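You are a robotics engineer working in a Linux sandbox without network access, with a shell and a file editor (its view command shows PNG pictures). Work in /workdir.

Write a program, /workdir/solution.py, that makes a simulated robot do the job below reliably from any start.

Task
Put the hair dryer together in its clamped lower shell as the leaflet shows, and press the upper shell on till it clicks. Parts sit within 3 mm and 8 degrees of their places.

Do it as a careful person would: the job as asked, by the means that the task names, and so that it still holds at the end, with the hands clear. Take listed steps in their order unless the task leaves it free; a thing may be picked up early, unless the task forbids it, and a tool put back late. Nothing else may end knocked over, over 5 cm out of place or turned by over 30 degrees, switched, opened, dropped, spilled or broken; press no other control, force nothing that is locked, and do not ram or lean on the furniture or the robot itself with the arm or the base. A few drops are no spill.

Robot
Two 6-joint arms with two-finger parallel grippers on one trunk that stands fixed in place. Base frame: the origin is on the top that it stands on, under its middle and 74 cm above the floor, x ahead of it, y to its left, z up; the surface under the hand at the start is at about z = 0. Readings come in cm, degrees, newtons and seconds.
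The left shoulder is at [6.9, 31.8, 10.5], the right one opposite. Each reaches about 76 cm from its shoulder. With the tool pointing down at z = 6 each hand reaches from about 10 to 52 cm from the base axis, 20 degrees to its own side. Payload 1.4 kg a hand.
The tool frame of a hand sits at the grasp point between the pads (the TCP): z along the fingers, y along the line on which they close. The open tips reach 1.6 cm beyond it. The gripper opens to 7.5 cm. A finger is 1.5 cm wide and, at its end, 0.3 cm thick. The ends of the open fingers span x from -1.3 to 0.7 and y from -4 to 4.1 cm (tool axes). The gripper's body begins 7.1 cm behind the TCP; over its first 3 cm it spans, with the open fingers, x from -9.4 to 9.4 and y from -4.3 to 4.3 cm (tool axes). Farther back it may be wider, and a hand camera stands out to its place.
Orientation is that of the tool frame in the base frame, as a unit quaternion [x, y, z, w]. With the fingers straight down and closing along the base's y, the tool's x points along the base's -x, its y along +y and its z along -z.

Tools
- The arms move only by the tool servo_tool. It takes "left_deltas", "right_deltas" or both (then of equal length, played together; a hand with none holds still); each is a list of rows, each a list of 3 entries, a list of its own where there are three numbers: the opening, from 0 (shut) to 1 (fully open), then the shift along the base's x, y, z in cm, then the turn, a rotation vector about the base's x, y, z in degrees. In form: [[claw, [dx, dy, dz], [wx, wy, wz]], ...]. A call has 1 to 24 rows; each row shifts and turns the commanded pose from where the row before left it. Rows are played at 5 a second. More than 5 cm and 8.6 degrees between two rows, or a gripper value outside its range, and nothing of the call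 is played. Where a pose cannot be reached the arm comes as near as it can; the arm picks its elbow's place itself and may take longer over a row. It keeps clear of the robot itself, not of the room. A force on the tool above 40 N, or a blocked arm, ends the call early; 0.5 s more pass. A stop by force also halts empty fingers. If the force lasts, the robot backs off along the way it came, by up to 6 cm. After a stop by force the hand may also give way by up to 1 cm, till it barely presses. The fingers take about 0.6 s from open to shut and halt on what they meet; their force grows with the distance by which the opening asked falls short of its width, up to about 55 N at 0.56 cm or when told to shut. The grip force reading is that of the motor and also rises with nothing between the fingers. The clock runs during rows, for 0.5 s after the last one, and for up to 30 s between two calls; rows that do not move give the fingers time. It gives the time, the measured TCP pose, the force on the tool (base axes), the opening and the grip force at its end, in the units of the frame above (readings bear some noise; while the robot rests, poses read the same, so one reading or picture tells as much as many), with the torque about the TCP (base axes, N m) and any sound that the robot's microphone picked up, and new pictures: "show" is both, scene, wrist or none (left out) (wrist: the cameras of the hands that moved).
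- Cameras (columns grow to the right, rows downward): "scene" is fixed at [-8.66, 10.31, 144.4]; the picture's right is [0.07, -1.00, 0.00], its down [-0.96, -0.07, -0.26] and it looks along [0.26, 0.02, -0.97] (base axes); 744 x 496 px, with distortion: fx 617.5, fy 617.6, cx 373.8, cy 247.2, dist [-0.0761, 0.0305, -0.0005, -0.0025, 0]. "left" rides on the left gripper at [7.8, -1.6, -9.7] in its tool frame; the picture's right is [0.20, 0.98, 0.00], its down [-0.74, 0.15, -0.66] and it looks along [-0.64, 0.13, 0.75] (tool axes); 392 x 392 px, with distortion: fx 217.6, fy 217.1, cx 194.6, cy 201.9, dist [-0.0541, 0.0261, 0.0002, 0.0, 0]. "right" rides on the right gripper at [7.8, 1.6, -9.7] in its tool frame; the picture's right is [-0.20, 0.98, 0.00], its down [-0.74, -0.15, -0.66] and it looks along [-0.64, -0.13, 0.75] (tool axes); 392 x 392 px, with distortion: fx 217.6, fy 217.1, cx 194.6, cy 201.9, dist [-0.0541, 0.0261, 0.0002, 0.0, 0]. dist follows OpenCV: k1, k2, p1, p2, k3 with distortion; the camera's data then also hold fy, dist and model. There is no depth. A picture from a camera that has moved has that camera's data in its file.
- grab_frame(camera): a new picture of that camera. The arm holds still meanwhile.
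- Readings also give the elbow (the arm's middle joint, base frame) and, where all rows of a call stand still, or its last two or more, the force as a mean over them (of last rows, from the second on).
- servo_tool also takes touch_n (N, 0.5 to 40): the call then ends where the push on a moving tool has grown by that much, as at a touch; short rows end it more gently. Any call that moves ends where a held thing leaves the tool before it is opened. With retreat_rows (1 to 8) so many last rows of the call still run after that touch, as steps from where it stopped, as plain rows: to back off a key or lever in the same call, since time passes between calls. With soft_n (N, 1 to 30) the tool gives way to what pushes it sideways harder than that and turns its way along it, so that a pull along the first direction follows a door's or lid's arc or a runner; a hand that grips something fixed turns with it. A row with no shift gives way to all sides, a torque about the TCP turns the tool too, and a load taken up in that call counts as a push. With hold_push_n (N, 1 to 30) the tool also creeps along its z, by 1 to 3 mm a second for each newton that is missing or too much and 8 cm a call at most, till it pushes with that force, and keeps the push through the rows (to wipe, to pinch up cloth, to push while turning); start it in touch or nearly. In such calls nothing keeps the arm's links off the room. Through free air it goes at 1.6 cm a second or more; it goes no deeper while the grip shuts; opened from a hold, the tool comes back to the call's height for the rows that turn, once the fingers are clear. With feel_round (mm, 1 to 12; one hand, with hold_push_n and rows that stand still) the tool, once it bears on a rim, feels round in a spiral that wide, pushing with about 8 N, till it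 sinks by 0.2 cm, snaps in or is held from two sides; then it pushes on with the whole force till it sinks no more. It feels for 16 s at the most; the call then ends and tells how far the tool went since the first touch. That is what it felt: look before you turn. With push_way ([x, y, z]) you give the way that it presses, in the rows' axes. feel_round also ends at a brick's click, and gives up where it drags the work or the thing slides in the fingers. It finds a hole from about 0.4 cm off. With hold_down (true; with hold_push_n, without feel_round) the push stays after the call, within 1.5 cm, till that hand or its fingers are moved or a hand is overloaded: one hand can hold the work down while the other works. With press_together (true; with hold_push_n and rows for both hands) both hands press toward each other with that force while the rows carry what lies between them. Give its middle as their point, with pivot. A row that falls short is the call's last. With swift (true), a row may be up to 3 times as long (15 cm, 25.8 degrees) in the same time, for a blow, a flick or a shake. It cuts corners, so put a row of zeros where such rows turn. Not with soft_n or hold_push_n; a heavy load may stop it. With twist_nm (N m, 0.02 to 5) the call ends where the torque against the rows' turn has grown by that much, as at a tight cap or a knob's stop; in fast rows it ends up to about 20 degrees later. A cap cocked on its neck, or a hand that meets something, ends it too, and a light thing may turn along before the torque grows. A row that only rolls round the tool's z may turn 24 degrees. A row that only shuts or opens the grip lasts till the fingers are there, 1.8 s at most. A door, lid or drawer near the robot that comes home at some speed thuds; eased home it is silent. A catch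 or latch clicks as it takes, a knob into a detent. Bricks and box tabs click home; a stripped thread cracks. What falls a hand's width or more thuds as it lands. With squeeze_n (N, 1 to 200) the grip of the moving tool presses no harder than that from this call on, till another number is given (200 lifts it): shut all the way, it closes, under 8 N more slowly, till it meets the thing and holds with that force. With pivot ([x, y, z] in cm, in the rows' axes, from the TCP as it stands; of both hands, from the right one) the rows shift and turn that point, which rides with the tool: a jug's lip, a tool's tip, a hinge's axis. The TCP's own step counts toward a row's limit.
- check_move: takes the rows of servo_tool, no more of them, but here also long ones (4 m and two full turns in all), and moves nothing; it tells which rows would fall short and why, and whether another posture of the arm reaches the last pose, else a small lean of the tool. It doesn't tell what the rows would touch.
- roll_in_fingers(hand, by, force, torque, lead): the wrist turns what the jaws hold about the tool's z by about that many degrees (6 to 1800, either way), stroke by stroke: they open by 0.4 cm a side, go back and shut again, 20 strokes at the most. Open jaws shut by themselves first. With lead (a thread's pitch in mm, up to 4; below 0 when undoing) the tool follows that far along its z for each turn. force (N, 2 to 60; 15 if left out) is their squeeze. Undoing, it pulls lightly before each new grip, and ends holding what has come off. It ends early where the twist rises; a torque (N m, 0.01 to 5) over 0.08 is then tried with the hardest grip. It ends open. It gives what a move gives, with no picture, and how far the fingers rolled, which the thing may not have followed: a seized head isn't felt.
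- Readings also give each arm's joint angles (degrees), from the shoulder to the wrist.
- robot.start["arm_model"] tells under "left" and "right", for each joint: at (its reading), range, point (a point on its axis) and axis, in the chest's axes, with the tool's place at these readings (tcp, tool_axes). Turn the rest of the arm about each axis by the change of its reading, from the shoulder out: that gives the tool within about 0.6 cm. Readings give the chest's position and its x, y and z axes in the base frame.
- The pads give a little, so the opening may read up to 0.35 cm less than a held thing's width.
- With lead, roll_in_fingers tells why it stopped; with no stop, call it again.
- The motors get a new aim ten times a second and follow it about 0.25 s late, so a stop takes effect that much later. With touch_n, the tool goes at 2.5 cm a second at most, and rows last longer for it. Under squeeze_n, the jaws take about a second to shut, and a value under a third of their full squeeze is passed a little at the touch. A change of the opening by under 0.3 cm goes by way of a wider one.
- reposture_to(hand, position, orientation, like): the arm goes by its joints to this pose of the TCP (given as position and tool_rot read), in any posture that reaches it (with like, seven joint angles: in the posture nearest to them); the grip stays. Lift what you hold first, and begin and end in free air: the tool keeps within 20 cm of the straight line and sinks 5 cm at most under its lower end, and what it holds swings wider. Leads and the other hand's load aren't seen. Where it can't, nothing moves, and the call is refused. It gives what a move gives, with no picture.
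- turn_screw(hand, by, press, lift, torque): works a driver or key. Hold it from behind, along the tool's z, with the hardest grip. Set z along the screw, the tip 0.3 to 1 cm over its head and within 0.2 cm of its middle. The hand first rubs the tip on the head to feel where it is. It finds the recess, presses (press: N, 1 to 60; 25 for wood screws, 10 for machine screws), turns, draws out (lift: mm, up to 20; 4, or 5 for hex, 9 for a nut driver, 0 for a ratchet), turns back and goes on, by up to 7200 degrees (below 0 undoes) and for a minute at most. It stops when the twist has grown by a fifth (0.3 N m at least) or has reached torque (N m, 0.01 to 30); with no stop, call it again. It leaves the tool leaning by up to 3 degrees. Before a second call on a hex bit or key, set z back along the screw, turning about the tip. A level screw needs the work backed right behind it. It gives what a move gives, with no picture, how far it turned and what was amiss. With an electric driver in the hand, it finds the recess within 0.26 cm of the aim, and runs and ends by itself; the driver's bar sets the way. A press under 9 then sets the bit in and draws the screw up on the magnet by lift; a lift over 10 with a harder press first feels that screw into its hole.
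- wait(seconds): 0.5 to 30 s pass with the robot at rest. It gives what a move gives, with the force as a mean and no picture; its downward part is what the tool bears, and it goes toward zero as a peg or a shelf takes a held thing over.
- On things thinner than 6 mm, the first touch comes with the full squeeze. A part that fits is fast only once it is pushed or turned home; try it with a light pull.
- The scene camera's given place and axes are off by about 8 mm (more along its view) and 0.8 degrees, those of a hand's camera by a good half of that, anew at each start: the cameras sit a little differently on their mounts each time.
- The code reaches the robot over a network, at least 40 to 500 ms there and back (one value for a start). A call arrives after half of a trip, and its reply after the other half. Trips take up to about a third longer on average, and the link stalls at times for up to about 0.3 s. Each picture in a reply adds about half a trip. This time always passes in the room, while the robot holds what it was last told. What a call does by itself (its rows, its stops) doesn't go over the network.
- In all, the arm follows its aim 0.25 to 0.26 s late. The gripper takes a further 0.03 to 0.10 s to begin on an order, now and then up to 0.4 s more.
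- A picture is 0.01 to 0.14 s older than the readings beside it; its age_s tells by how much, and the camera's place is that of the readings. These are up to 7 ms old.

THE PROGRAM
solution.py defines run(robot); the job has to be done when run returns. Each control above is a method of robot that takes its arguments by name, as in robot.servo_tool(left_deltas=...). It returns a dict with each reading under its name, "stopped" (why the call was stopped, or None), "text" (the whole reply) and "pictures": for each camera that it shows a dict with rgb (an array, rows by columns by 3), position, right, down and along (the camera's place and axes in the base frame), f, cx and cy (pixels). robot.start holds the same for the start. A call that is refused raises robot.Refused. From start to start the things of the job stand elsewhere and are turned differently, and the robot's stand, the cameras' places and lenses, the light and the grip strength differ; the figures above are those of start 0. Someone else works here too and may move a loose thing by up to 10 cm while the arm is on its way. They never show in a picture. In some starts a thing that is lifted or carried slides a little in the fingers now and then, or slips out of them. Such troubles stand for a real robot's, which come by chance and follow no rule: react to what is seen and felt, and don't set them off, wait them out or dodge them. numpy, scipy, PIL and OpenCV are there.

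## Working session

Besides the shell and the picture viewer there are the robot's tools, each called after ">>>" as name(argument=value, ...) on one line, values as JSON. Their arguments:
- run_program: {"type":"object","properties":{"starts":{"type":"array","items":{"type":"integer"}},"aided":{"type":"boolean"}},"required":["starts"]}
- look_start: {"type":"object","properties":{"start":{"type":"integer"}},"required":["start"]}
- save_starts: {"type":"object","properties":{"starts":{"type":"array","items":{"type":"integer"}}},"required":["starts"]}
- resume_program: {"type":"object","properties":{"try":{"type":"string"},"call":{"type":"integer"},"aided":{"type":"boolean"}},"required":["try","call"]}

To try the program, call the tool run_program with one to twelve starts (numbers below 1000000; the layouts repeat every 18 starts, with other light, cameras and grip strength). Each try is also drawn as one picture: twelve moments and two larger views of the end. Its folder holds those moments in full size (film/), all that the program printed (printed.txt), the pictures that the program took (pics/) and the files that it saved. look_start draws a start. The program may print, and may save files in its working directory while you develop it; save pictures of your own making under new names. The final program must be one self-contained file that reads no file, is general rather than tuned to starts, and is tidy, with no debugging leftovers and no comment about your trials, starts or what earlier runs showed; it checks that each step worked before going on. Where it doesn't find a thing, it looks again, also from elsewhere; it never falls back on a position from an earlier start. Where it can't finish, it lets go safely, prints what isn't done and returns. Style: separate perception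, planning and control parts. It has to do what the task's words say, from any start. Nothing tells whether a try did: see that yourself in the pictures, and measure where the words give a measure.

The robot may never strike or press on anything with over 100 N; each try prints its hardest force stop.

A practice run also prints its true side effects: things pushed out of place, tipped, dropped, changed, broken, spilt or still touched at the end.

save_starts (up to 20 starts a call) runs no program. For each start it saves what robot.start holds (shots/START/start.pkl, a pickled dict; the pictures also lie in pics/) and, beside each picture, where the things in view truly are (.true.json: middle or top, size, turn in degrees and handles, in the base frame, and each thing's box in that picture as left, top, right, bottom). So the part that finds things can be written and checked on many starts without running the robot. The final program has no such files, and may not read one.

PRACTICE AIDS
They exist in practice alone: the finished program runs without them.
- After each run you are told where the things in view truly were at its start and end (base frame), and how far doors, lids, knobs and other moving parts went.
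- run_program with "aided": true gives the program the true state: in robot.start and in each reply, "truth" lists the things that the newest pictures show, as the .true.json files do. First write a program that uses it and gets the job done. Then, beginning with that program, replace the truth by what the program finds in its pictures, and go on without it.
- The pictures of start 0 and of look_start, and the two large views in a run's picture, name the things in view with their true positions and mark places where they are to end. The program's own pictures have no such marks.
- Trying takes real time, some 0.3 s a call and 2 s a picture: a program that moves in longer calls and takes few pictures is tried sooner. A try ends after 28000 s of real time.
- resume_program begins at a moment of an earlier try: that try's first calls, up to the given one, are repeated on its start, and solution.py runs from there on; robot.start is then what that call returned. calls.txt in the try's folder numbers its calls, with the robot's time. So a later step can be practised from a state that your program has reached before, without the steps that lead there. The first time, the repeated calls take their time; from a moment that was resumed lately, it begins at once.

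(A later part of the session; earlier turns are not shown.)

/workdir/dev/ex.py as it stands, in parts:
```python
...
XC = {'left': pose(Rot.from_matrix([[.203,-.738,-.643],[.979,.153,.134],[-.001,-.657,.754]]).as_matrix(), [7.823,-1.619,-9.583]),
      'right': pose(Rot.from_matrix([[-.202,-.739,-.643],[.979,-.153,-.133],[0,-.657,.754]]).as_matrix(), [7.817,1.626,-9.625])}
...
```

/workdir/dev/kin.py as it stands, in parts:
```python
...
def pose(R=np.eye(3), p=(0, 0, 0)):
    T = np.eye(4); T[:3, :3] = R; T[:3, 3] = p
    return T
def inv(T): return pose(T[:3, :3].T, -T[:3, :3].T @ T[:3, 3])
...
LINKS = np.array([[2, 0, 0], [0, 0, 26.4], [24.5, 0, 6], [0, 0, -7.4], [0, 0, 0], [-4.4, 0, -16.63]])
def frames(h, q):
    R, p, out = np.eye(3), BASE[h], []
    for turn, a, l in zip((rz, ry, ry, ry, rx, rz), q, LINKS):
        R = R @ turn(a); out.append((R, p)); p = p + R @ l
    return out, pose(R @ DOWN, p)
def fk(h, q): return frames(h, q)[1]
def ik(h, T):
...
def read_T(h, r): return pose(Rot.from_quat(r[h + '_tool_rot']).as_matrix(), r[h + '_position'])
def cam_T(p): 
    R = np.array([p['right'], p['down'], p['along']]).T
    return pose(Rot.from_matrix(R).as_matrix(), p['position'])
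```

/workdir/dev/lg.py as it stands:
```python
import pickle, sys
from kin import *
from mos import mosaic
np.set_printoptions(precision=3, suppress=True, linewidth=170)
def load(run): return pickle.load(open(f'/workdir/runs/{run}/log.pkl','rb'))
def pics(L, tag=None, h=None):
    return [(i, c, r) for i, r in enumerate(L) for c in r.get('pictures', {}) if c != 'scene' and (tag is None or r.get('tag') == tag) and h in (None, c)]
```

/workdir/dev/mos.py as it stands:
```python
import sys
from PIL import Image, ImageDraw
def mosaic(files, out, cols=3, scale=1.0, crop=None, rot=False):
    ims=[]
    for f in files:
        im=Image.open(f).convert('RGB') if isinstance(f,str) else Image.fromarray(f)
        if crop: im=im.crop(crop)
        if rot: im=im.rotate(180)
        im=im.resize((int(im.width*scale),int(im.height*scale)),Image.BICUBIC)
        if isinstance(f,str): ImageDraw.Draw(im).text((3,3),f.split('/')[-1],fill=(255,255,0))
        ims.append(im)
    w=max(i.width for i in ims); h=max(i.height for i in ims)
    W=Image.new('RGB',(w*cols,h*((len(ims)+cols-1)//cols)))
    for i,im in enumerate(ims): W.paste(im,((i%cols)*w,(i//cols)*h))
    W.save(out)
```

View /workdir/tmp/a.png

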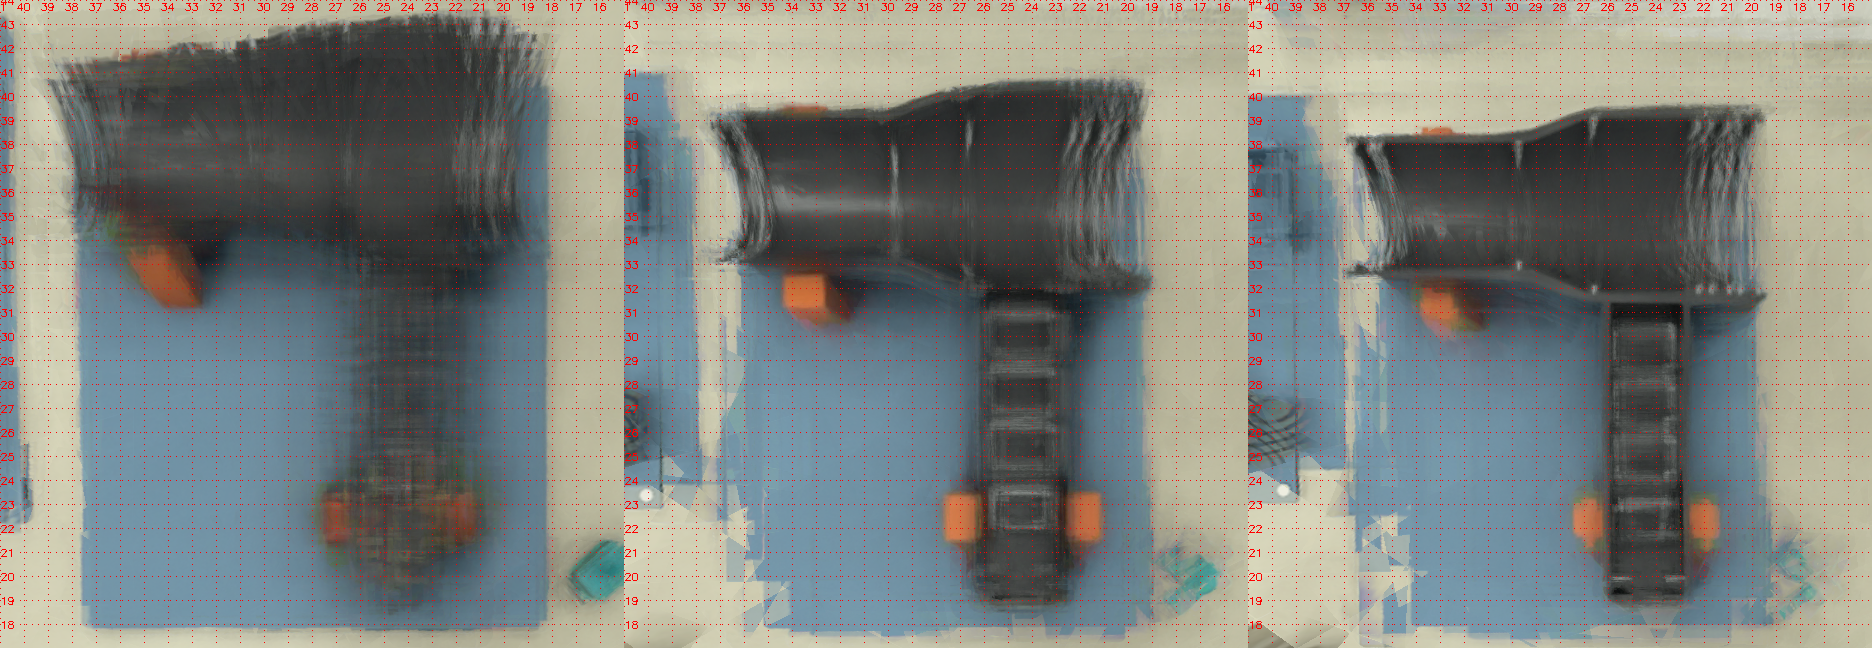

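```bash
cd /workdir; cat > dev/vis.py <<'EOF'
import cv2
from kin import *

def apply(T, P): return np.asarray(P, float) @ T[:3, :3].T + T[:3, 3]
def unit(v): return v / (np.linalg.norm(v, axis=-1, keepdims=True) + 1e-12)
def twist(x): return pose(Rot.from_rotvec(x[3:]).as_matrix(), x[:3])
def untwist(T): return np.r_[T[:3, 3], Rot.from_matrix(T[:3, :3]).as_rotvec()]

def loft(rings, colour, closed=False):
    """Solid through equally long convex or ring-shaped vertex loops."""
    rings = np.asarray(rings, float)
    n, m = rings.shape[:2]
    at = np.arange(n * m).reshape(n, m)
    a, b = (at, np.roll(at, -1, 0)) if closed else (at[:-1], at[1:])
    a1, b1 = np.roll(a, -1, 1), np.roll(b, -1, 1)
    F = [np.stack([a, a1, b1], -1).reshape(-1, 3), np.stack([a, b1, b], -1).reshape(-1, 3)]
    if not closed:
        strip = np.array([t for k in range(m // 2 - 1) for t in ([k, k + 1, m - 2 - k], [k, m - 2 - k, m - 1 - k])])
        F += [at[0][strip[:, ::-1]], at[-1][strip]]
    V, F = rings.reshape(-1, 3), np.concatenate(F)
    if np.linalg.det(V[F]).sum() < 0:
        F = F[:, ::-1]
    return V, F, colour

def box(xs, ys, zs, colour):
    return loft([[(xs[i], ys[j], z) for i, j in ((0, 0), (1, 0), (1, 1), (0, 1))] for z in zs], colour)

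def rod(profile, colour, n=24):
    """Solid of revolution about y; profile holds (y, radius)."""
    a = np.arange(n) * 2 * np.pi / n
    return loft([np.c_[r * np.cos(a), np.full(n, y), r * np.sin(a)] for y, r in profile], colour)

def tube(profile, colour, start=0, end=360, n=24):
    """Wall of revolution about y; profile holds (y, inner radius, outer radius)."""
    loop = np.array([(y, r) for y, r, _ in profile] + [(y, r) for y, _, r in profile[::-1]])
    full = end - start == 360
    angles = np.radians(np.linspace(start, end, n + (not full), endpoint=not full))
    return loft([np.c_[loop[:, 1] * np.cos(a), loop[:, 0], loop[:, 1] * np.sin(a)] for a in angles], colour, full)

def moved(solid, T): return apply(T, solid[0]), *solid[1:]

class Mesh:
    def __init__(self, solids, spacing=.25, blind=()):
        every = list(solids) + list(blind)
        starts = np.cumsum([0] + [len(s[0]) for s in every])
        self.V = np.concatenate([s[0] for s in every])
        self.F = np.concatenate([s[1] + k for s, k in zip(every, starts)])
        self.colour = np.concatenate([np.tile(s[2], (len(s[1]), 1)) for s in every]).astype(float)
        tri = self.V[self.F]
        self.N = unit(np.cross(tri[:, 1] - tri[:, 0], tri[:, 2] - tri[:, 0]))
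        half = np.sort(np.stack([self.F, np.roll(self.F, -1, 1)], -1).reshape(-1, 2))
        order = np.lexsort(half.T)
        ends, faces = half[order[::2]], (order // 3).reshape(-1, 2)
        bend = (self.N[faces[:, 0]] * self.N[faces[:, 1]]).sum(1)
        keep = (bend < .9999) & (ends[:, 0] < starts[len(solids)])
        ends, faces, bend = ends[keep], faces[keep], bend[keep]
        length = np.linalg.norm(self.V[ends[:, 1]] - self.V[ends[:, 0]], axis=1)
        count = np.where(length > .3 * spacing, np.ceil(length / spacing), 0).astype(int)
        edge = np.repeat(np.arange(len(ends)), count)
        self.share = ((np.arange(len(edge)) - np.repeat(np.cumsum(count) - count, count) + .5) / count[edge])[:, None]
        self.ends, self.faces, self.sharp = ends[edge], faces[edge], bend[edge] < .8
        a, b = self.V[self.ends[:, 0]], self.V[self.ends[:, 1]]
        self.points, self.tangents, self.lengths = a + (b - a) * self.share, unit(b - a), (length / np.maximum(count, 1))[edge]

class Lens:
    def __init__(self, picture):
        self.f = np.array([picture['f'], picture.get('fy', picture['f'])])
        self.c = np.array([picture['cx'], picture['cy']])
        self.dist = np.array(picture.get('dist', np.zeros(5)), float)
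        self.size = np.array(picture['rgb'].shape[1::-1])
    def _bend(self, x):
        k1, k2, p1, p2, k3 = self.dist
        r2 = np.minimum((x * x).sum(-1, keepdims=True), 2.5)
        xy = 2 * x[..., :1] * x[..., 1:]
        return x * (1 + r2 * (k1 + r2 * (k2 + r2 * k3))) + xy * [p1, p2] + (r2 + 2 * x * x) * [p2, p1]
    def project(self, P):
        return self._bend(P[..., :2] / np.maximum(P[..., 2:], .5)) * self.f + self.c
    def rays(self, uv):
        goal = x = (uv - self.c) / self.f
        for _ in range(5):
            x = x + goal - self._bend(x)
        return np.concatenate([x, np.ones_like(x[..., :1])], -1)
    def inside(self, uv, border=2):
        return ((uv >= border) & (uv <= self.size - 1 - border)).all(-1)

TABLE = np.array([190., 185., 150.])

def cast(rays, bodies, up):
    """Depth, shaded colour and body number that rays (z = 1) meet; bodies are (mesh, pose in the camera)."""
    depth, colour, owner = np.full(len(rays), np.inf), np.tile(TABLE, (len(rays), 1)), np.full(len(rays), -1)
    tris, shades, owners = [], [], []
    for k, (mesh, T) in enumerate(bodies):
        tri, normal = apply(T, mesh.V)[mesh.F], mesh.N @ T[:3, :3].T
        front = ((normal * tri[:, 0]).sum(1) < -1e-4) & (tri[..., 2].max(1) > .5)
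        tris.append(tri[front])
        shades.append(mesh.colour[front] * (.6 + .4 * np.clip(normal[front] @ up, -.3, 1))[:, None])
        owners.append(np.full(front.sum(), k))
    tris, shades, owners = np.concatenate(tris), np.concatenate(shades), np.concatenate(owners)
    flat = tris[..., :2] / np.maximum(tris[..., 2:], 1e-3)
    low, high = flat.min(1), flat.max(1)
    inverse = np.linalg.inv(tris.transpose(0, 2, 1)).astype(np.float32)
    cell = np.floor(rays[:, :2] / .16) @ [1, 1000]
    order = np.argsort(cell)
    for part in np.split(order, np.flatnonzero(np.diff(cell[order])) + 1) if len(rays) else ():
        near = np.flatnonzero(((low <= rays[part, :2].max(0)) & (high >= rays[part, :2].min(0))).all(1))
        if len(near):
            w = inverse[near] @ rays[part].T.astype(np.float32)
            closeness = np.where(w.min(1) >= -1e-6, w.sum(1), 0)
            best, top = near[closeness.argmax(0)], closeness.max(0)
            hit = top > 0
            depth[part[hit]], colour[part[hit]], owner[part[hit]] = 1 / top[hit], shades[best[hit]], owners[best[hit]]
    return depth, colour, owner

class Outline:
    """The edge points of a mesh that a camera should see, with the colour step expected across each."""
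    def __init__(self, lens, mesh, T, others, up, limit=900, least=14):
        eye = inv(T)[:3, 3]
        front = ((mesh.points - eye)[:, None] * mesh.N[mesh.faces]).sum(-1) < 0
        P = apply(T, mesh.points)
        pick = np.flatnonzero(((front[:, 0] != front[:, 1]) | mesh.sharp & front[:, 0]) & (P[:, 2] > 2) & lens.inside(lens.project(P), 3))
        if len(pick) > 3 * limit:
            pick = pick[np.linspace(0, len(pick) - 1, 3 * limit).astype(int)]
        self.lens, self.mesh, self.pick = lens, mesh, pick
        P, uv, normal, span = self.place(T)
        rays = np.concatenate([P / P[:, 2:], lens.rays(uv + 1.1 * normal), lens.rays(uv - 1.1 * normal)])
        depth, colour, owner = (v.reshape(3, len(pick), *v.shape[1:]) for v in cast(rays, [(mesh, T)] + list(others), up))
        step = colour[1] - colour[2]
        hidden = ((owner > 0) & (depth < P[:, 2] - .15)).any(0) | (depth[0] < P[:, 2] - .06)
        keep = ~hidden & (np.linalg.norm(step, axis=1) > least) & (span > .6)
        self.pick, self.step, self.weight = pick[keep], step[keep], np.minimum(span[keep] / 3, 1.5)
        self.sides = colour[1:, keep]
    def place(self, T):
        P = apply(T, self.mesh.points[self.pick])
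        uv = self.lens.project(P)
        along = (self.lens.project(P + .01 * self.mesh.tangents[self.pick] @ T[:3, :3].T) - uv) * 100
        return P, uv, unit(along[:, ::-1] * [1, -1]), np.linalg.norm(along, axis=1) * self.mesh.lengths[self.pick]
    def strengths(self, image, uv, normal, reach, pitch=.5):
        offsets = np.arange(-reach - pitch, reach + 1.01 * pitch, pitch)
        at = uv[:, None] + np.r_[offsets - .5, offsets + .5][:, None] * normal[:, None]
        values = sum(sample(image, at + k * (normal[:, None, ::-1] * [1, -1])) for k in (-.8, .8)) / 2
        slope = values[:, len(offsets):] - values[:, :len(offsets)]
        return offsets, (slope * unit(self.step)[:, None]).sum(-1)
    def match(self, image, T, reach):
        """Per point: where along its normal the picture has such an edge, and how far that is to be trusted."""
        P, uv, normal, _ = self.place(T)
        offsets, s = self.strengths(image, uv, normal, reach)
        a, b, c = s[:, :-2], s[:, 1:-1], s[:, 2:]
        wanted = .25 * np.linalg.norm(self.step, axis=1)[:, None]
        clear = np.clip(b / wanted, 0, 1.5)
        merit = np.where((b >= a) & (b > c) & (b > 2.5), clear * np.exp(-.5 * (offsets[1:-1] / reach) ** 2), 0)
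        k = np.arange(len(s)), merit.argmax(1)
        found = offsets[1:-1][k[1]] + .25 * (a[k] - c[k]) / np.minimum(a[k] - 2 * b[k] + c[k], -1e-6)
        trust = (merit[k] > .15) * np.clip(b[k] / 14, 0, 1) * np.minimum(1, 2 * clear[k]) * self.weight
        return uv + np.clip(found, -reach, reach)[:, None] * normal, normal, trust

def sample(image, uv):
    uv = uv.astype(np.float32)
    return cv2.remap(image, uv[..., 0], uv[..., 1], cv2.INTER_LINEAR, borderMode=cv2.BORDER_REPLICATE)

def jacobian(lens, T, points, normal):
    P = apply(T, points)
    g = normal * lens.f / P[:, 2:]
    g = np.c_[g, -(g * P[:, :2]).sum(1) / P[:, 2]] @ T[:3, :3]
    return np.c_[g, np.cross(points, g)]
EOF
cat > dev/models.py <<'EOF'
from vis import *
BLACK, RIB, BLUE, ORANGE, CHROME = (42, 42, 42), (135, 135, 135), (75, 112, 140), (200, 90, 45), (150, 150, 148)
FIX = dict(px0=-17.6, px1=4.8, py0=-6.1, py1=13.4, pz=.6, az=4.8, R=4., r=3., wall=.3, y0=-4.6, y1=2.3, y2=5.5, y3=11.4, y4=12.4,
           ribR=3.35, ribr=2.35, rw=.2, b0=-4.4, b1=-3.6, b2=-3.1, b3=-2.5, b4=-2.0, b5=2.3, b6=5.4, b7=11.2, b8=11.9,
           hw=1.7, hwall=.25, hx=-16.5, hz0=3.2, hzf=3.5, hz1=4.8, k0=-5.7, k1=-8., k2=-10.3, k3=-13., kx=.8, ky=1.2, cx=.65, cy=1., kw=.2, kz=4.2,
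           sx=-15.6, sy=.6, sz=4.6, ny=.6, nz=4.1, ox0=-14., ox1=-12., oy0=1.7, oy1=3., oz=3.8, qx0=2.9, qx1=4.2, qy0=8.3, qy1=10., qz=3.6)
def fixture(p):
    globals().update(p)
    A = pose(p=(0, 0, az)); half = lambda prof, c: moved(tube(prof, c, 180, 360, 14), A)
    S = [box((px0, px1), (py0, py1), (0, pz), BLUE)]
    S += [half([(y, a - wall, a) for y, a in ((y0, R), (y1, R), (y2, r), (y3, r))], BLACK)]
    S += [half([(b - rw / 2, ribR, R - wall), (b + rw / 2, ribR, R - wall)], RIB) for b in (b0, b1, b2, b3, b4, b5)]
    S += [half([(b - rw / 2, ribr, r - wall), (b + rw / 2, ribr, r - wall)], RIB) for b in (b6, b7, b8)]
    S += [box((hx, -R + .2), (-hw + hwall, hw - hwall), (hz0, hzf), BLACK)]
    for s in (1, -1):
        S += [box((hx, -R + .1), (s * (hw - hwall), s * hw), (hz0, hz1), BLACK), box((hx, hx + hwall), (s * ny, s * (hw - hwall)), (hzf, hz1), BLACK),
              box((sx - rw / 2, sx + rw / 2), (s * sy, s * (hw - hwall)), (hzf, sz), RIB),
              box((ox0, ox1), (s * oy0, s * oy1), (pz, oz), ORANGE), box((s * qx0, s * qx1), (qy0, qy1), (pz, qz), ORANGE)]
    S += [box((hx, hx + hwall), (-ny, ny), (hzf, nz), BLACK)]
    for k, a, b in ((k0, kx, ky), (k1, kx, ky), (k2, kx, ky), (k3, cx, cy)):
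        ring = lambda e, z: [(k + i * (a + e), j * (b + e), z) for i, j in ((-1, -1), (1, -1), (1, 1), (-1, 1))]
        S += [loft([ring(0, hzf), ring(0, kz), ring(kw, kz), ring(kw, hzf)], RIB, True)]
    return S, [half([(y3, r - wall, r), (y4, r - wall, r)], (90, 90, 90))]
EOF
cat > dev/dbg.py <<'EOF'
from lg import *
from vis import *
def overlay(rgb, layers, sc=3, crop=None, gamma=.7):
    im=cv2.resize((255*(np.clip(rgb,0,255)/255.)**gamma).astype(np.uint8),None,fx=sc,fy=sc,interpolation=cv2.INTER_CUBIC)
    for uv,col in layers:
        for u in uv: cv2.circle(im,tuple(int(v) for v in ((u+.5)*sc-.5)*16),10,col,-1,cv2.LINE_AA,4)
    if crop is not None:
        x0,y0,x1,y1=[int(max(0,v)*sc) for v in crop]; im=im[y0:y1,x0:x1]
    return np.ascontiguousarray(im)
def render(lens,bodies,up):
    uv=np.stack(np.meshgrid(np.arange(lens.size[0]),np.arange(lens.size[1])),-1).reshape(-1,2).astype(float)
    return cast(lens.rays(uv),bodies,up)[1].reshape(lens.size[1],lens.size[0],3).astype(np.uint8)
def fingermask(L,h):
    g=np.percentile([r['pictures'][c]['rgb'].mean(2) for i,c,r in pics(L,None,h) if r[h+'_opening']>7.4],85,axis=0)
    m=(g<85); m[:140]=0
    return cv2.dilate(m.astype(np.uint8),np.ones((9,9)))>0
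def bundle(views, build, P, free, reaches, log=True, prior=.3):
    """views: dicts with image, lens, T (object in camera), up, mask, optional others; fits the views' poses and the free dimensions."""
    P=dict(P); P0=dict(P)
    for reach in reaches:
        S,B=build(P); mesh=Mesh(S,blind=B); dV=[]
        for k in free:
            a,b=build({**P,k:P[k]+1e-3}); dV.append((np.concatenate([s[0] for s in list(a)+list(b)])-mesh.V)/1e-3)
        dV=np.array(dV).reshape(len(free),len(mesh.V),3); n=len(free)
        for v in views:
            o=Outline(v['lens'],mesh,v['T'],v.get('others',[]),v['up']); goal,nrm,tr=o.match(v['image'],v['T'],reach)
            u=np.clip(goal.round().astype(int),0,391); tr=tr*~v['mask'][u[:,1],u[:,0]]
            e=mesh.ends[o.pick]; sh=mesh.share[o.pick]
            v['m']=(mesh.points[o.pick],dV[:,e[:,0]]*(1-sh)+dV[:,e[:,1]]*sh,goal,nrm,tr)
        d=np.zeros(n)
        for it in range(4):
            H=np.eye(n)/prior**2; g=-(d+np.array([P[k]-P0[k] for k in free]))/prior**2; keep=[]; rs=[]
            for v in views:
                X,dX,goal,nrm,tr=v['m']; X=X+np.einsum('k,kij->ij',d,dX)
                r=((goal-v['lens'].project(apply(v['T'],X)))*nrm).sum(1); w=tr/(1+(r/max(.4,reach/4))**2)
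                J=jacobian(v['lens'],v['T'],X,nrm); K=np.einsum('ij,kij->ik',J[:,:3],dX)
                W=v.get('info',np.diag([1,1,1,400,400,400.])); e=untwist(inv(v['T'])@v['T0'])
                A=J.T@(J*w[:,None])+W; C=J.T@(K*w[:,None]); b=J.T@(w*r)+W@e; Ai=np.linalg.inv(A)
                H+=K.T@(K*w[:,None])-C.T@Ai@C; g+=K.T@(w*r)-C.T@Ai@b; keep.append((Ai,C,b)); rs.append(r[tr>.2]); v['H']=A; v['r']=r
            s=np.linalg.solve(H,g) if n else d; d=d+s
            for v,(Ai,C,b) in zip(views,keep): v['T']=v['T']@twist(Ai@(b-C@s))
        for k,x in zip(free,d): P[k]=round(float(P[k]+x),3)
        rs=np.concatenate(rs)
        if log: print('reach',reach,'n',len(rs),'mad',np.median(abs(rs)).round(3),'rms',rs.std().round(3))
    return P
EOF
cat > tmp/c2.py <<'EOF'
import sys,time; sys.path.insert(0,'dev')
from dbg import *
from models import *
from ex import XC
L=load('004_start10'); x=np.load('tmp/x0.npy'); M=fingermask(L,'left'); views=[]
for i,c,r in pics(L,'fix'):
    p=r['pictures'][c]; q=ik(c,read_T(c,r))
    C=fk('left',q+x[:6])@XC['left']@pose(Rot.from_rotvec(x[6:9],degrees=True).as_matrix(),x[9:12])
    T=inv(C)@pose(p=(35.5,24.3,0))
    views.append(dict(i=i,image=p['rgb'].astype(np.float32),lens=Lens(p),T=T,T0=T,up=C[2,:3],mask=M,q=q,read=cam_T(p),r0=r))
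t=time.time(); P=bundle(views,fixture,FIX,[],[5,3]); print(time.time()-t)
free=[k for k in FIX if k not in('px0','pz','y4')]
P=bundle(views,fixture,FIX,free,[3,2.5,2,2,1.5,1.5]); print(P)
pickle.dump((P,views),open('tmp/fix.pkl','wb'))
EOF
python3 tmp/c2.py; cat > tmp/c3.py <<'EOF'
import sys; sys.path.insert(0,'dev')
from dbg import *
from models import *
P,views=pickle.load(open('tmp/fix.pkl','rb')); S,B=fixture(P); mesh=Mesh(S,blind=B); ims=[]
for k,crop in ((27,(10,20,330,220)),(3,(80,0,392,220)),(21,(30,0,350,220)),(9,(60,60,350,250))):
    v=views[k]; o=Outline(v['lens'],mesh,v['T'],[],v['up'])
    ims.append(overlay(v['image'],[(o.place(v['T'])[1],(0,255,0))],3,crop))
mosaic(ims,'tmp/a.png',2)
EOF
python3 tmp/c3.py
```

```text
reach 5 n 52674 mad 1.008 rms 1.731
reach 3 n 51232 mad 0.814 rms 1.31
1.7664227485656738
reach 3 n 51266 mad 0.42 rms 1.159
reach 2.5 n 50954 mad 0.294 rms 0.794
reach 2 n 50514 mad 0.244 rms 0.635
reach 2 n 50389 mad 0.233 rms 0.618
reach 1.5 n 49341 mad 0.212 rms 0.528
reach 1.5 n 49287 mad 0.205 rms 0.521
{'px0': -17.6, 'px1': 5.495, 'py0': -6.416, 'py1': 13.642, 'pz': 0.6, 'az': 5.283, 'R': 4.026, 'r': 2.988, 'wall': 0.352, 'y0': -5.011, 'y1': 2.303, 'y2': 5.118, 'y3': 11.292, 'y4': 12.4, 'ribR': 3.331, 'ribr': 2.319, 'rw': 0.207, 'b0': -4.716, 'b1': -3.952, 'b2': -3.508, 'b3': -2.74, 'b4': -2.2, 'b5': 2.197, 'b6': 5.362, 'b7': 11.161, 'b8': 11.511, 'hw': 1.807, 'hwall': 0.256, 'hx': -16.681, 'hz0': 3.819, 'hzf': 4.053, 'hz1': 5.282, 'k0': -5.634, 'k1': -7.951, 'k2': -10.267, 'k3': -12.797, 'kx': 0.757, 'ky': 1.166, 'cx': 0.611, 'cy': 0.96, 'kw': 0.202, 'kz': 4.707, 'sx': -15.67, 'sy': 0.705, 'sz': 5.195, 'ny': 0.652, 'nz': 4.649, 'ox0': -14.056, 'ox1': -12.127, 'oy0': 1.888, 'oy1': 3.179, 'oz': 4.45, 'qx0': 2.86, 'qx1': 4.161, 'qy0':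 8.322, 'qy1': 10.024, 'qz': 3.996}
```

View /workdir/tmp/a.png

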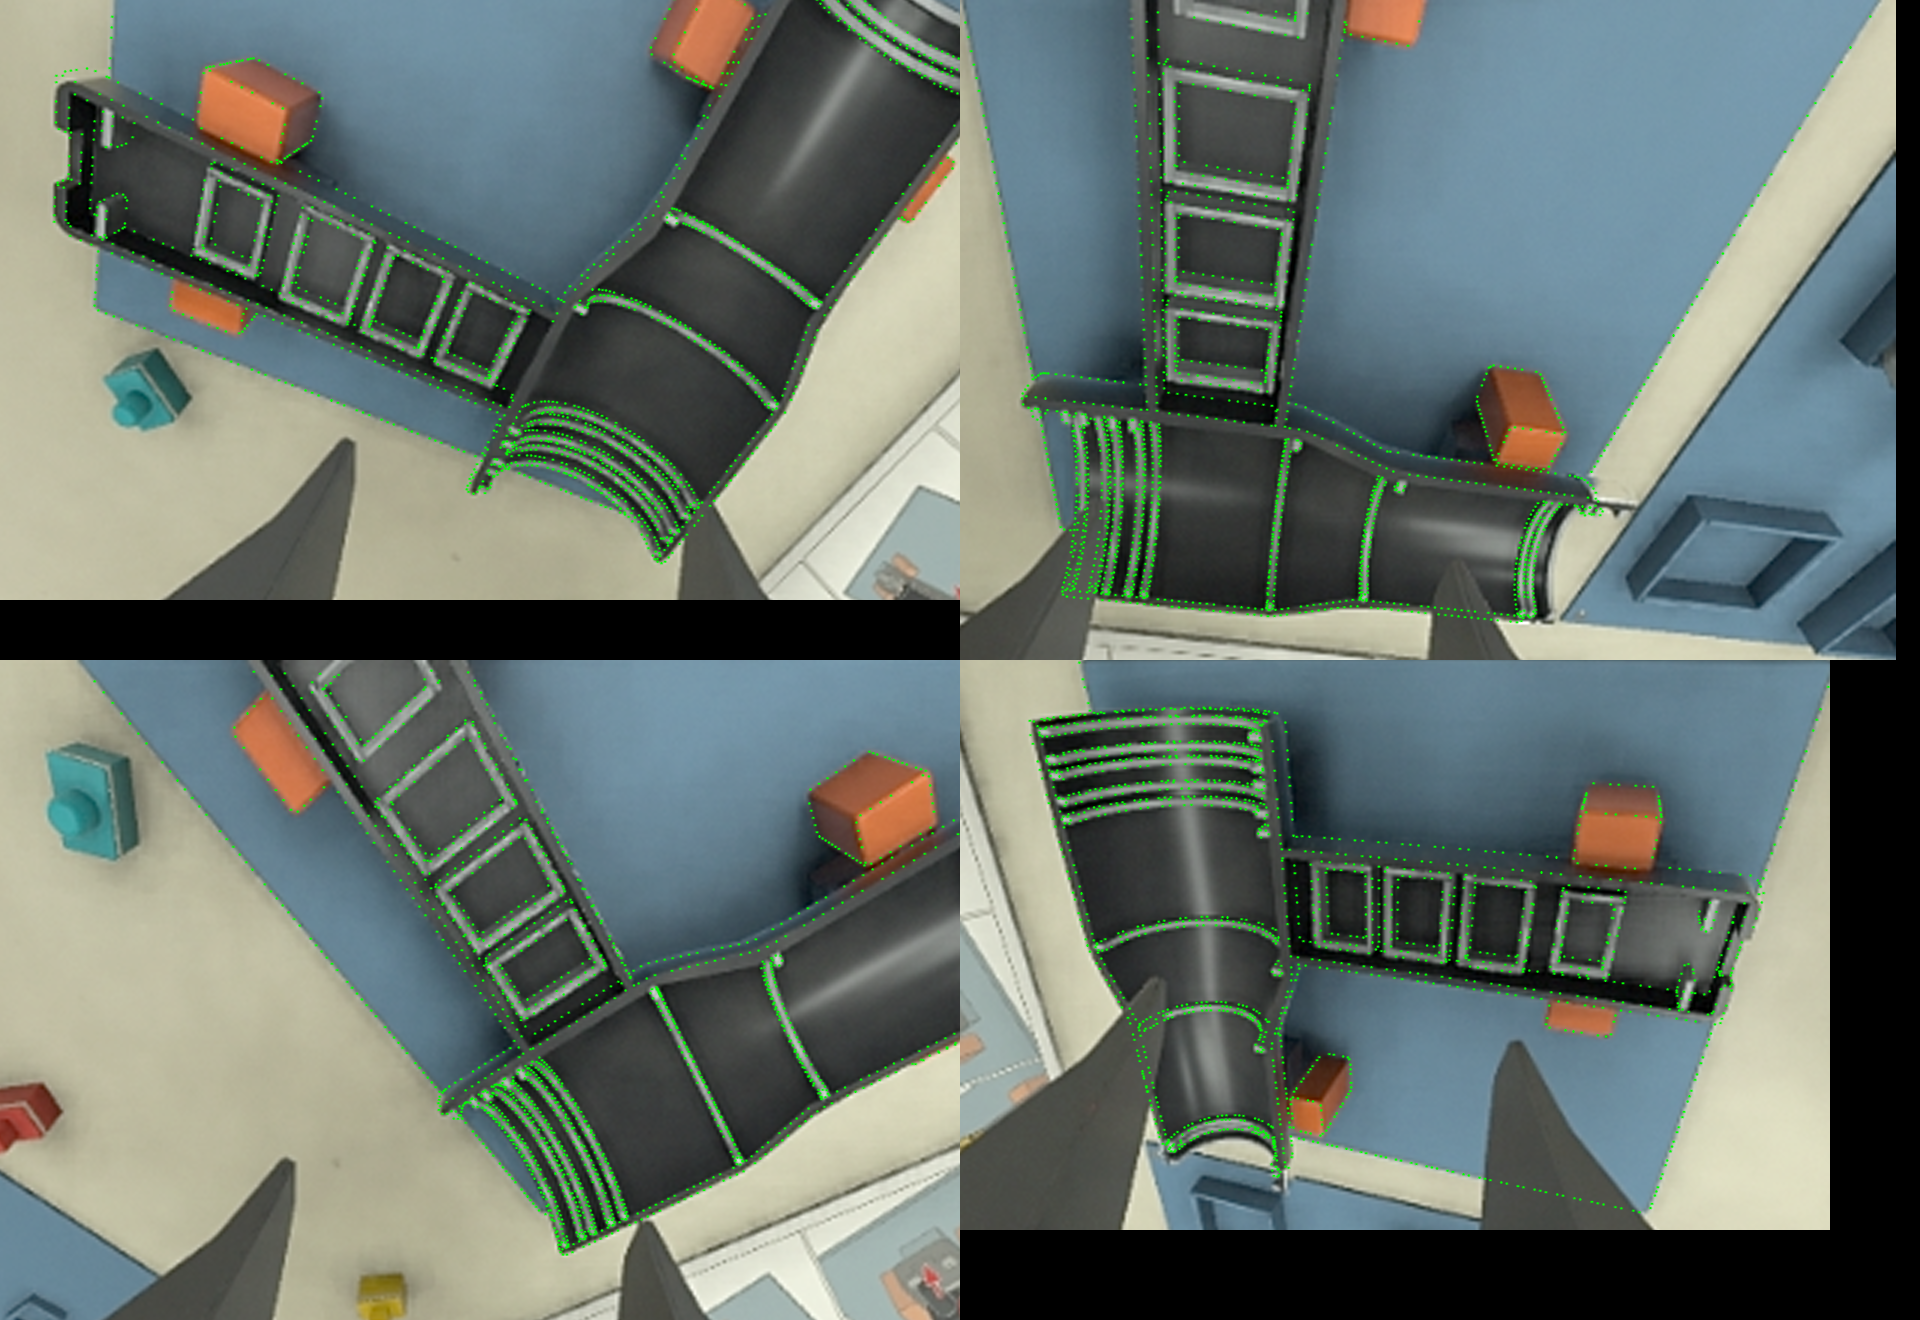

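```bash
cd /workdir; cat > tmp/c4.py <<'EOF'
import sys,time; sys.path.insert(0,'dev')
from dbg import *
from models import *
P,views=pickle.load(open('tmp/fix.pkl','rb'))
P.update(b7=11.2,b8=11.95,px1=5.45,px0=-17.55,py0=-6.4,py1=13.6,y3=11.4,y4=12.45)
free=[k for k in FIX if k not in('px0','px1','py0','py1','pz','y4','y3')]
P=bundle(views,fixture,P,free,[2,1.5,1.5,1.5]); print(P)
pickle.dump((P,views),open('tmp/fix2.pkl','wb'))
def rect(zf,x0,x1,y0,y1,sc):
    X,Y=np.meshgrid(np.arange(x1,x0,-1/sc),np.arange(y1,y0,-1/sc),indexing='ij'); out=[]
    W=np.stack([X,Y,zf(X,Y)+0*X],-1)
    for v in views:
        c=apply(v['T'],W); u=v['lens'].project(c); im=cv2.remap(v['image'],*u.astype(np.float32).transpose(2,0,1),cv2.INTER_CUBIC)
        k=np.clip(u.astype(int),0,391); d=unit(inv(v['T'])[:3,3]-W)
        im[~v['lens'].inside(u)|v['mask'][k[...,1],k[...,0]]|(c[...,2]>22)|(d[...,2]<.75)]=np.nan; out.append(im)
    im=np.clip(np.nan_to_num(np.nanmedian(out,0)),0,255); im=(255*(im/255)**.6).astype(np.uint8)
    for x in range(int(np.ceil(x0))+1,int(x1)+1): cv2.putText(im,str(x),(0,int((x1-x)*sc)+4),0,.35,(255,0,0)); im[int((x1-x)*sc),20::9]=(255,0,0)
    for y in range(int(np.ceil(y0))+1,int(y1)+1): cv2.putText(im,str(y),(int((y1-y)*sc)-8,10),0,.35,(255,0,0)); im[12::9,int((y1-y)*sc)]=(255,0,0)
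    return im
a=rect(lambda X,Y:P['kz'],-17.5,-3,-2.5,2.5,60); b=rect(lambda X,Y:P['az'],-17.5,-3,-2.5,2.5,60)
c=rect(lambda X,Y:P['az']-np.sqrt(np.maximum(np.where(Y>4,P['ribr'],P['ribR'])**2-X**2,0)),-4.5,4.5,-6,13.5,48)
d=rect(lambda X,Y:P['az'],-4.5,4.55,-6,13.5,48)
e=np.concatenate([c,d])[:a.shape[0]]; e=np.pad(e,((0,a.shape[0]-e.shape[0]),(0,0),(0,0)))
cv2.imwrite('tmp/a.png',np.concatenate([a,b,e],1)[...,::-1])
EOF
python3 tmp/c4.py 2>&1 | grep -v -i warn; cat > tmp/c5.py <<'EOF'
import sys,time; sys.path.insert(0,'dev')
from dbg import *
from ex import XC
from scipy.optimize import least_squares
P,views=pickle.load(open('tmp/fix2.pkl','rb')); L=load('004_start10')
def grav(h,q):
    fr,T=frames(h,q); m=[0,1.5,1.,.4,.4,.8]; 
    com=[fr[i][1]+fr[i][0]@(LINKS[i]*.5) for i in range(6)]; ax=[2,1,1,1,0,2]
    return np.array([sum(m[k]*np.cross(com[k]-fr[i][1],[0,0,-9.81])@fr[i][0][:,ax[i]] for k in range(i,6))/100 for i in range(6)])
for v in views:
    v['g']=grav('left',v['q']); qp=ik('left',L[v['i']-1]['cmd']['left']); v['dir']=np.sign(ik('left',v['r0']['cmd']['left'])-qp)
    v['Lh']=np.linalg.cholesky(v['H']).T
print(np.mean([v['g'] for v in views],0),np.std([v['g'] for v in views],0))
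def cam(x,v,use):
    dq=x[:6]+use[0]*x[18:24]*v['g']+use[1]*x[24:30]*v['dir']+use[2]*x[30:36]*v['q']/100+use[3]*x[36:42]*np.tanh(v['g']/.1)
    return fk('left',v['q']+dq)@XC['left']@twist(np.r_[x[9:12],np.radians(x[6:9])])
def errs(x,use):
    F=pose(p=(35.5,24.3,0))@twist(np.r_[x[12:15],np.radians(x[15:18])])
    return np.array([untwist(inv(pose(p=(-3,2,4)))@inv(v['T']*np.array([[1,1,1,1+x[42]/100]]*3+[[1,1,1,1]]))@inv(cam(x,v,use))@F@pose(p=(-3,2,4))) for v in views])*[1,1,1,57.3,57.3,57.3]
for use in ([0,0,0,0],[1,0,0,0],[0,1,0,0],[0,0,1,0],[0,0,0,1],[1,1,0,0],[1,0,0,1],[1,1,1,1]):
    sig=np.r_[[3]*6,[1]*3,[.6]*3,1,1,.01,.01,.01,.01,[1]*24,1]
    f=lambda x:np.r_[(errs(x,use)/[.05,.05,.05,.2,.2,.2]).ravel(),x/sig]
    s=least_squares(f,np.zeros(43)); x=s.x; print(use,'rms',errs(x,use).std(0)); print('   off',x[:6].round(2),'cam',x[6:12].round(2),'F',x[12:15].round(2),'scale',x[42].round(2))
    for k in range(4):
        if use[k]: print('    ',k,x[18+6*k:24+6*k].round(2))
EOF
python3 tmp/c5.py
```

```text
reach 2 n 50308 mad 0.232 rms 0.629
reach 1.5 n 49029 mad 0.215 rms 0.53
reach 1.5 n 48921 mad 0.211 rms 0.526
reach 1.5 n 48836 mad 0.21 rms 0.525
{'px0': -17.55, 'px1': 5.45, 'py0': -6.4, 'py1': 13.6, 'pz': 0.6, 'az': 5.27, 'R': 4.013, 'r': 2.983, 'wall': 0.349, 'y0': -5.007, 'y1': 2.339, 'y2': 4.986, 'y3': 11.4, 'y4': 12.45, 'ribR': 3.32, 'ribr': 2.312, 'rw': 0.206, 'b0': -4.702, 'b1': -3.942, 'b2': -3.498, 'b3': -2.733, 'b4': -2.195, 'b5': 2.19, 'b6': 5.347, 'b7': 11.128, 'b8': 11.883, 'hw': 1.801, 'hwall': 0.255, 'hx': -16.632, 'hz0': 3.816, 'hzf': 4.048, 'hz1': 5.274, 'k0': -5.619, 'k1': -7.93, 'k2': -10.239, 'k3': -12.761, 'kx': 0.755, 'ky': 1.162, 'cx': 0.61, 'cy': 0.958, 'kw': 0.202, 'kz': 4.7, 'sx': -15.626, 'sy': 0.704, 'sz': 5.189, 'ny': 0.647, 'nz':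 4.651, 'ox0': -14.019, 'ox1': -12.093, 'oy0': 1.885, 'oy1': 3.17, 'oz': 4.445, 'qx0': 2.852, 'qx1': 4.149, 'qy0': 8.299, 'qy1': 9.996, 'qz': 3.99}
[ 0.     4.066  5.284  0.112  0.006 -0.006] [0.    1.852 0.342 0.339 0.22  0.05 ]
[0, 0, 0, 0] rms [0.058 0.073 0.034 0.272 0.208 0.268]
   off [-0.2  -0.24  0.36 -0.45  0.17 -0.55] cam [-0.07  0.29 -0.04  0.51  0.08 -0.97] F [0.09 0.07 0.  ] scale 0.4
[1, 0, 0, 0] rms [0.047 0.075 0.031 0.265 0.166 0.268]
   off [-0.19 -0.61  0.62 -0.5   0.19 -0.55] cam [-0.04  0.28 -0.04  0.51  0.05 -0.88] F [-0.    0.09 -0.  ] scale -0.06
     0 [-0.    0.05 -0.02  0.29  0.08  0.65]
[0, 1, 0, 0] rms [0.061 0.067 0.031 0.263 0.198 0.257]
   off [-0.19 -0.28  0.44 -0.49  0.17 -0.56] cam [-0.06  0.29 -0.03  0.5   0.06 -0.91] F [0.07 0.07 0.  ] scale 0.1
     1 [-0.07 -0.02 -0.04 -0.04 -0.02 -0.02]
[0, 0, 1, 0] rms [0.056 0.072 0.029 0.253 0.181 0.27 ]
   off [-0.21 -0.23  0.21 -0.49  0.19 -0.54] cam [-0.05  0.28 -0.04  0.51  0.01 -0.88] F [0.09 0.07 0.  ] scale 0.21
     2 [-0.03  0.35  0.1  -0.84 -0.06 -0.02]
[0, 0, 0, 1] rms [0.044 0.076 0.032 0.276 0.174 0.27 ]
   off [-0.21 -0.19  0.11 -0.28  0.2  -0.54] cam [-0.04  0.27 -0.06  0.52 -0.   -0.89] F [ 0.1   0.07 -0.  ] scale 0.31
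     3 [ 0.   -0.02  0.01  0.09  0.03  0.13]
[1, 1, 0, 0] rms [0.047 0.071 0.028 0.256 0.159 0.257]
   off [-0.18 -0.61  0.64 -0.52  0.19 -0.57] cam [-0.03  0.28 -0.03  0.5   0.03 -0.82] F [-0.01  0.1  -0.  ] scale -0.31
     0 [-0.    0.04 -0.01  0.3   0.08  0.44]
     1 [-0.07 -0.04 -0.04 -0.02 -0.03 -0.01]
[1, 0, 0, 1] rms [0.045 0.074 0.03  0.261 0.162 0.268]
   off [-0.18 -0.57  0.7  -0.5   0.2  -0.56] cam [-0.05  0.28 -0.04  0.5   0.04 -0.86] F [-0.01  0.1  -0.  ] scale -0.12
     0 [-0.    0.05 -0.04  0.24 -0.44 -0.02]
     3 [-0.   -0.06  0.08  0.03  0.15  0.11]
[1, 1, 1, 1] rms [0.049 0.065 0.029 0.246 0.157 0.238]
   off [-0.12 -0.81  0.7  -0.37  0.19 -0.58] cam [ 0.01  0.28 -0.03  0.5  -0.   -0.83] F [0.02 0.1  0.  ] scale -0.05
     0 [ 0.    0.1  -0.09  0.22 -0.1   0.02]
     1 [-0.09 -0.04 -0.04 -0.02 -0.02 -0.01]
     2 [ 0.23 -0.64  0.33 -0.14  0.49  0.08]
     3 [ 0.   -0.09  0.08  0.04  0.17  0.19]
```

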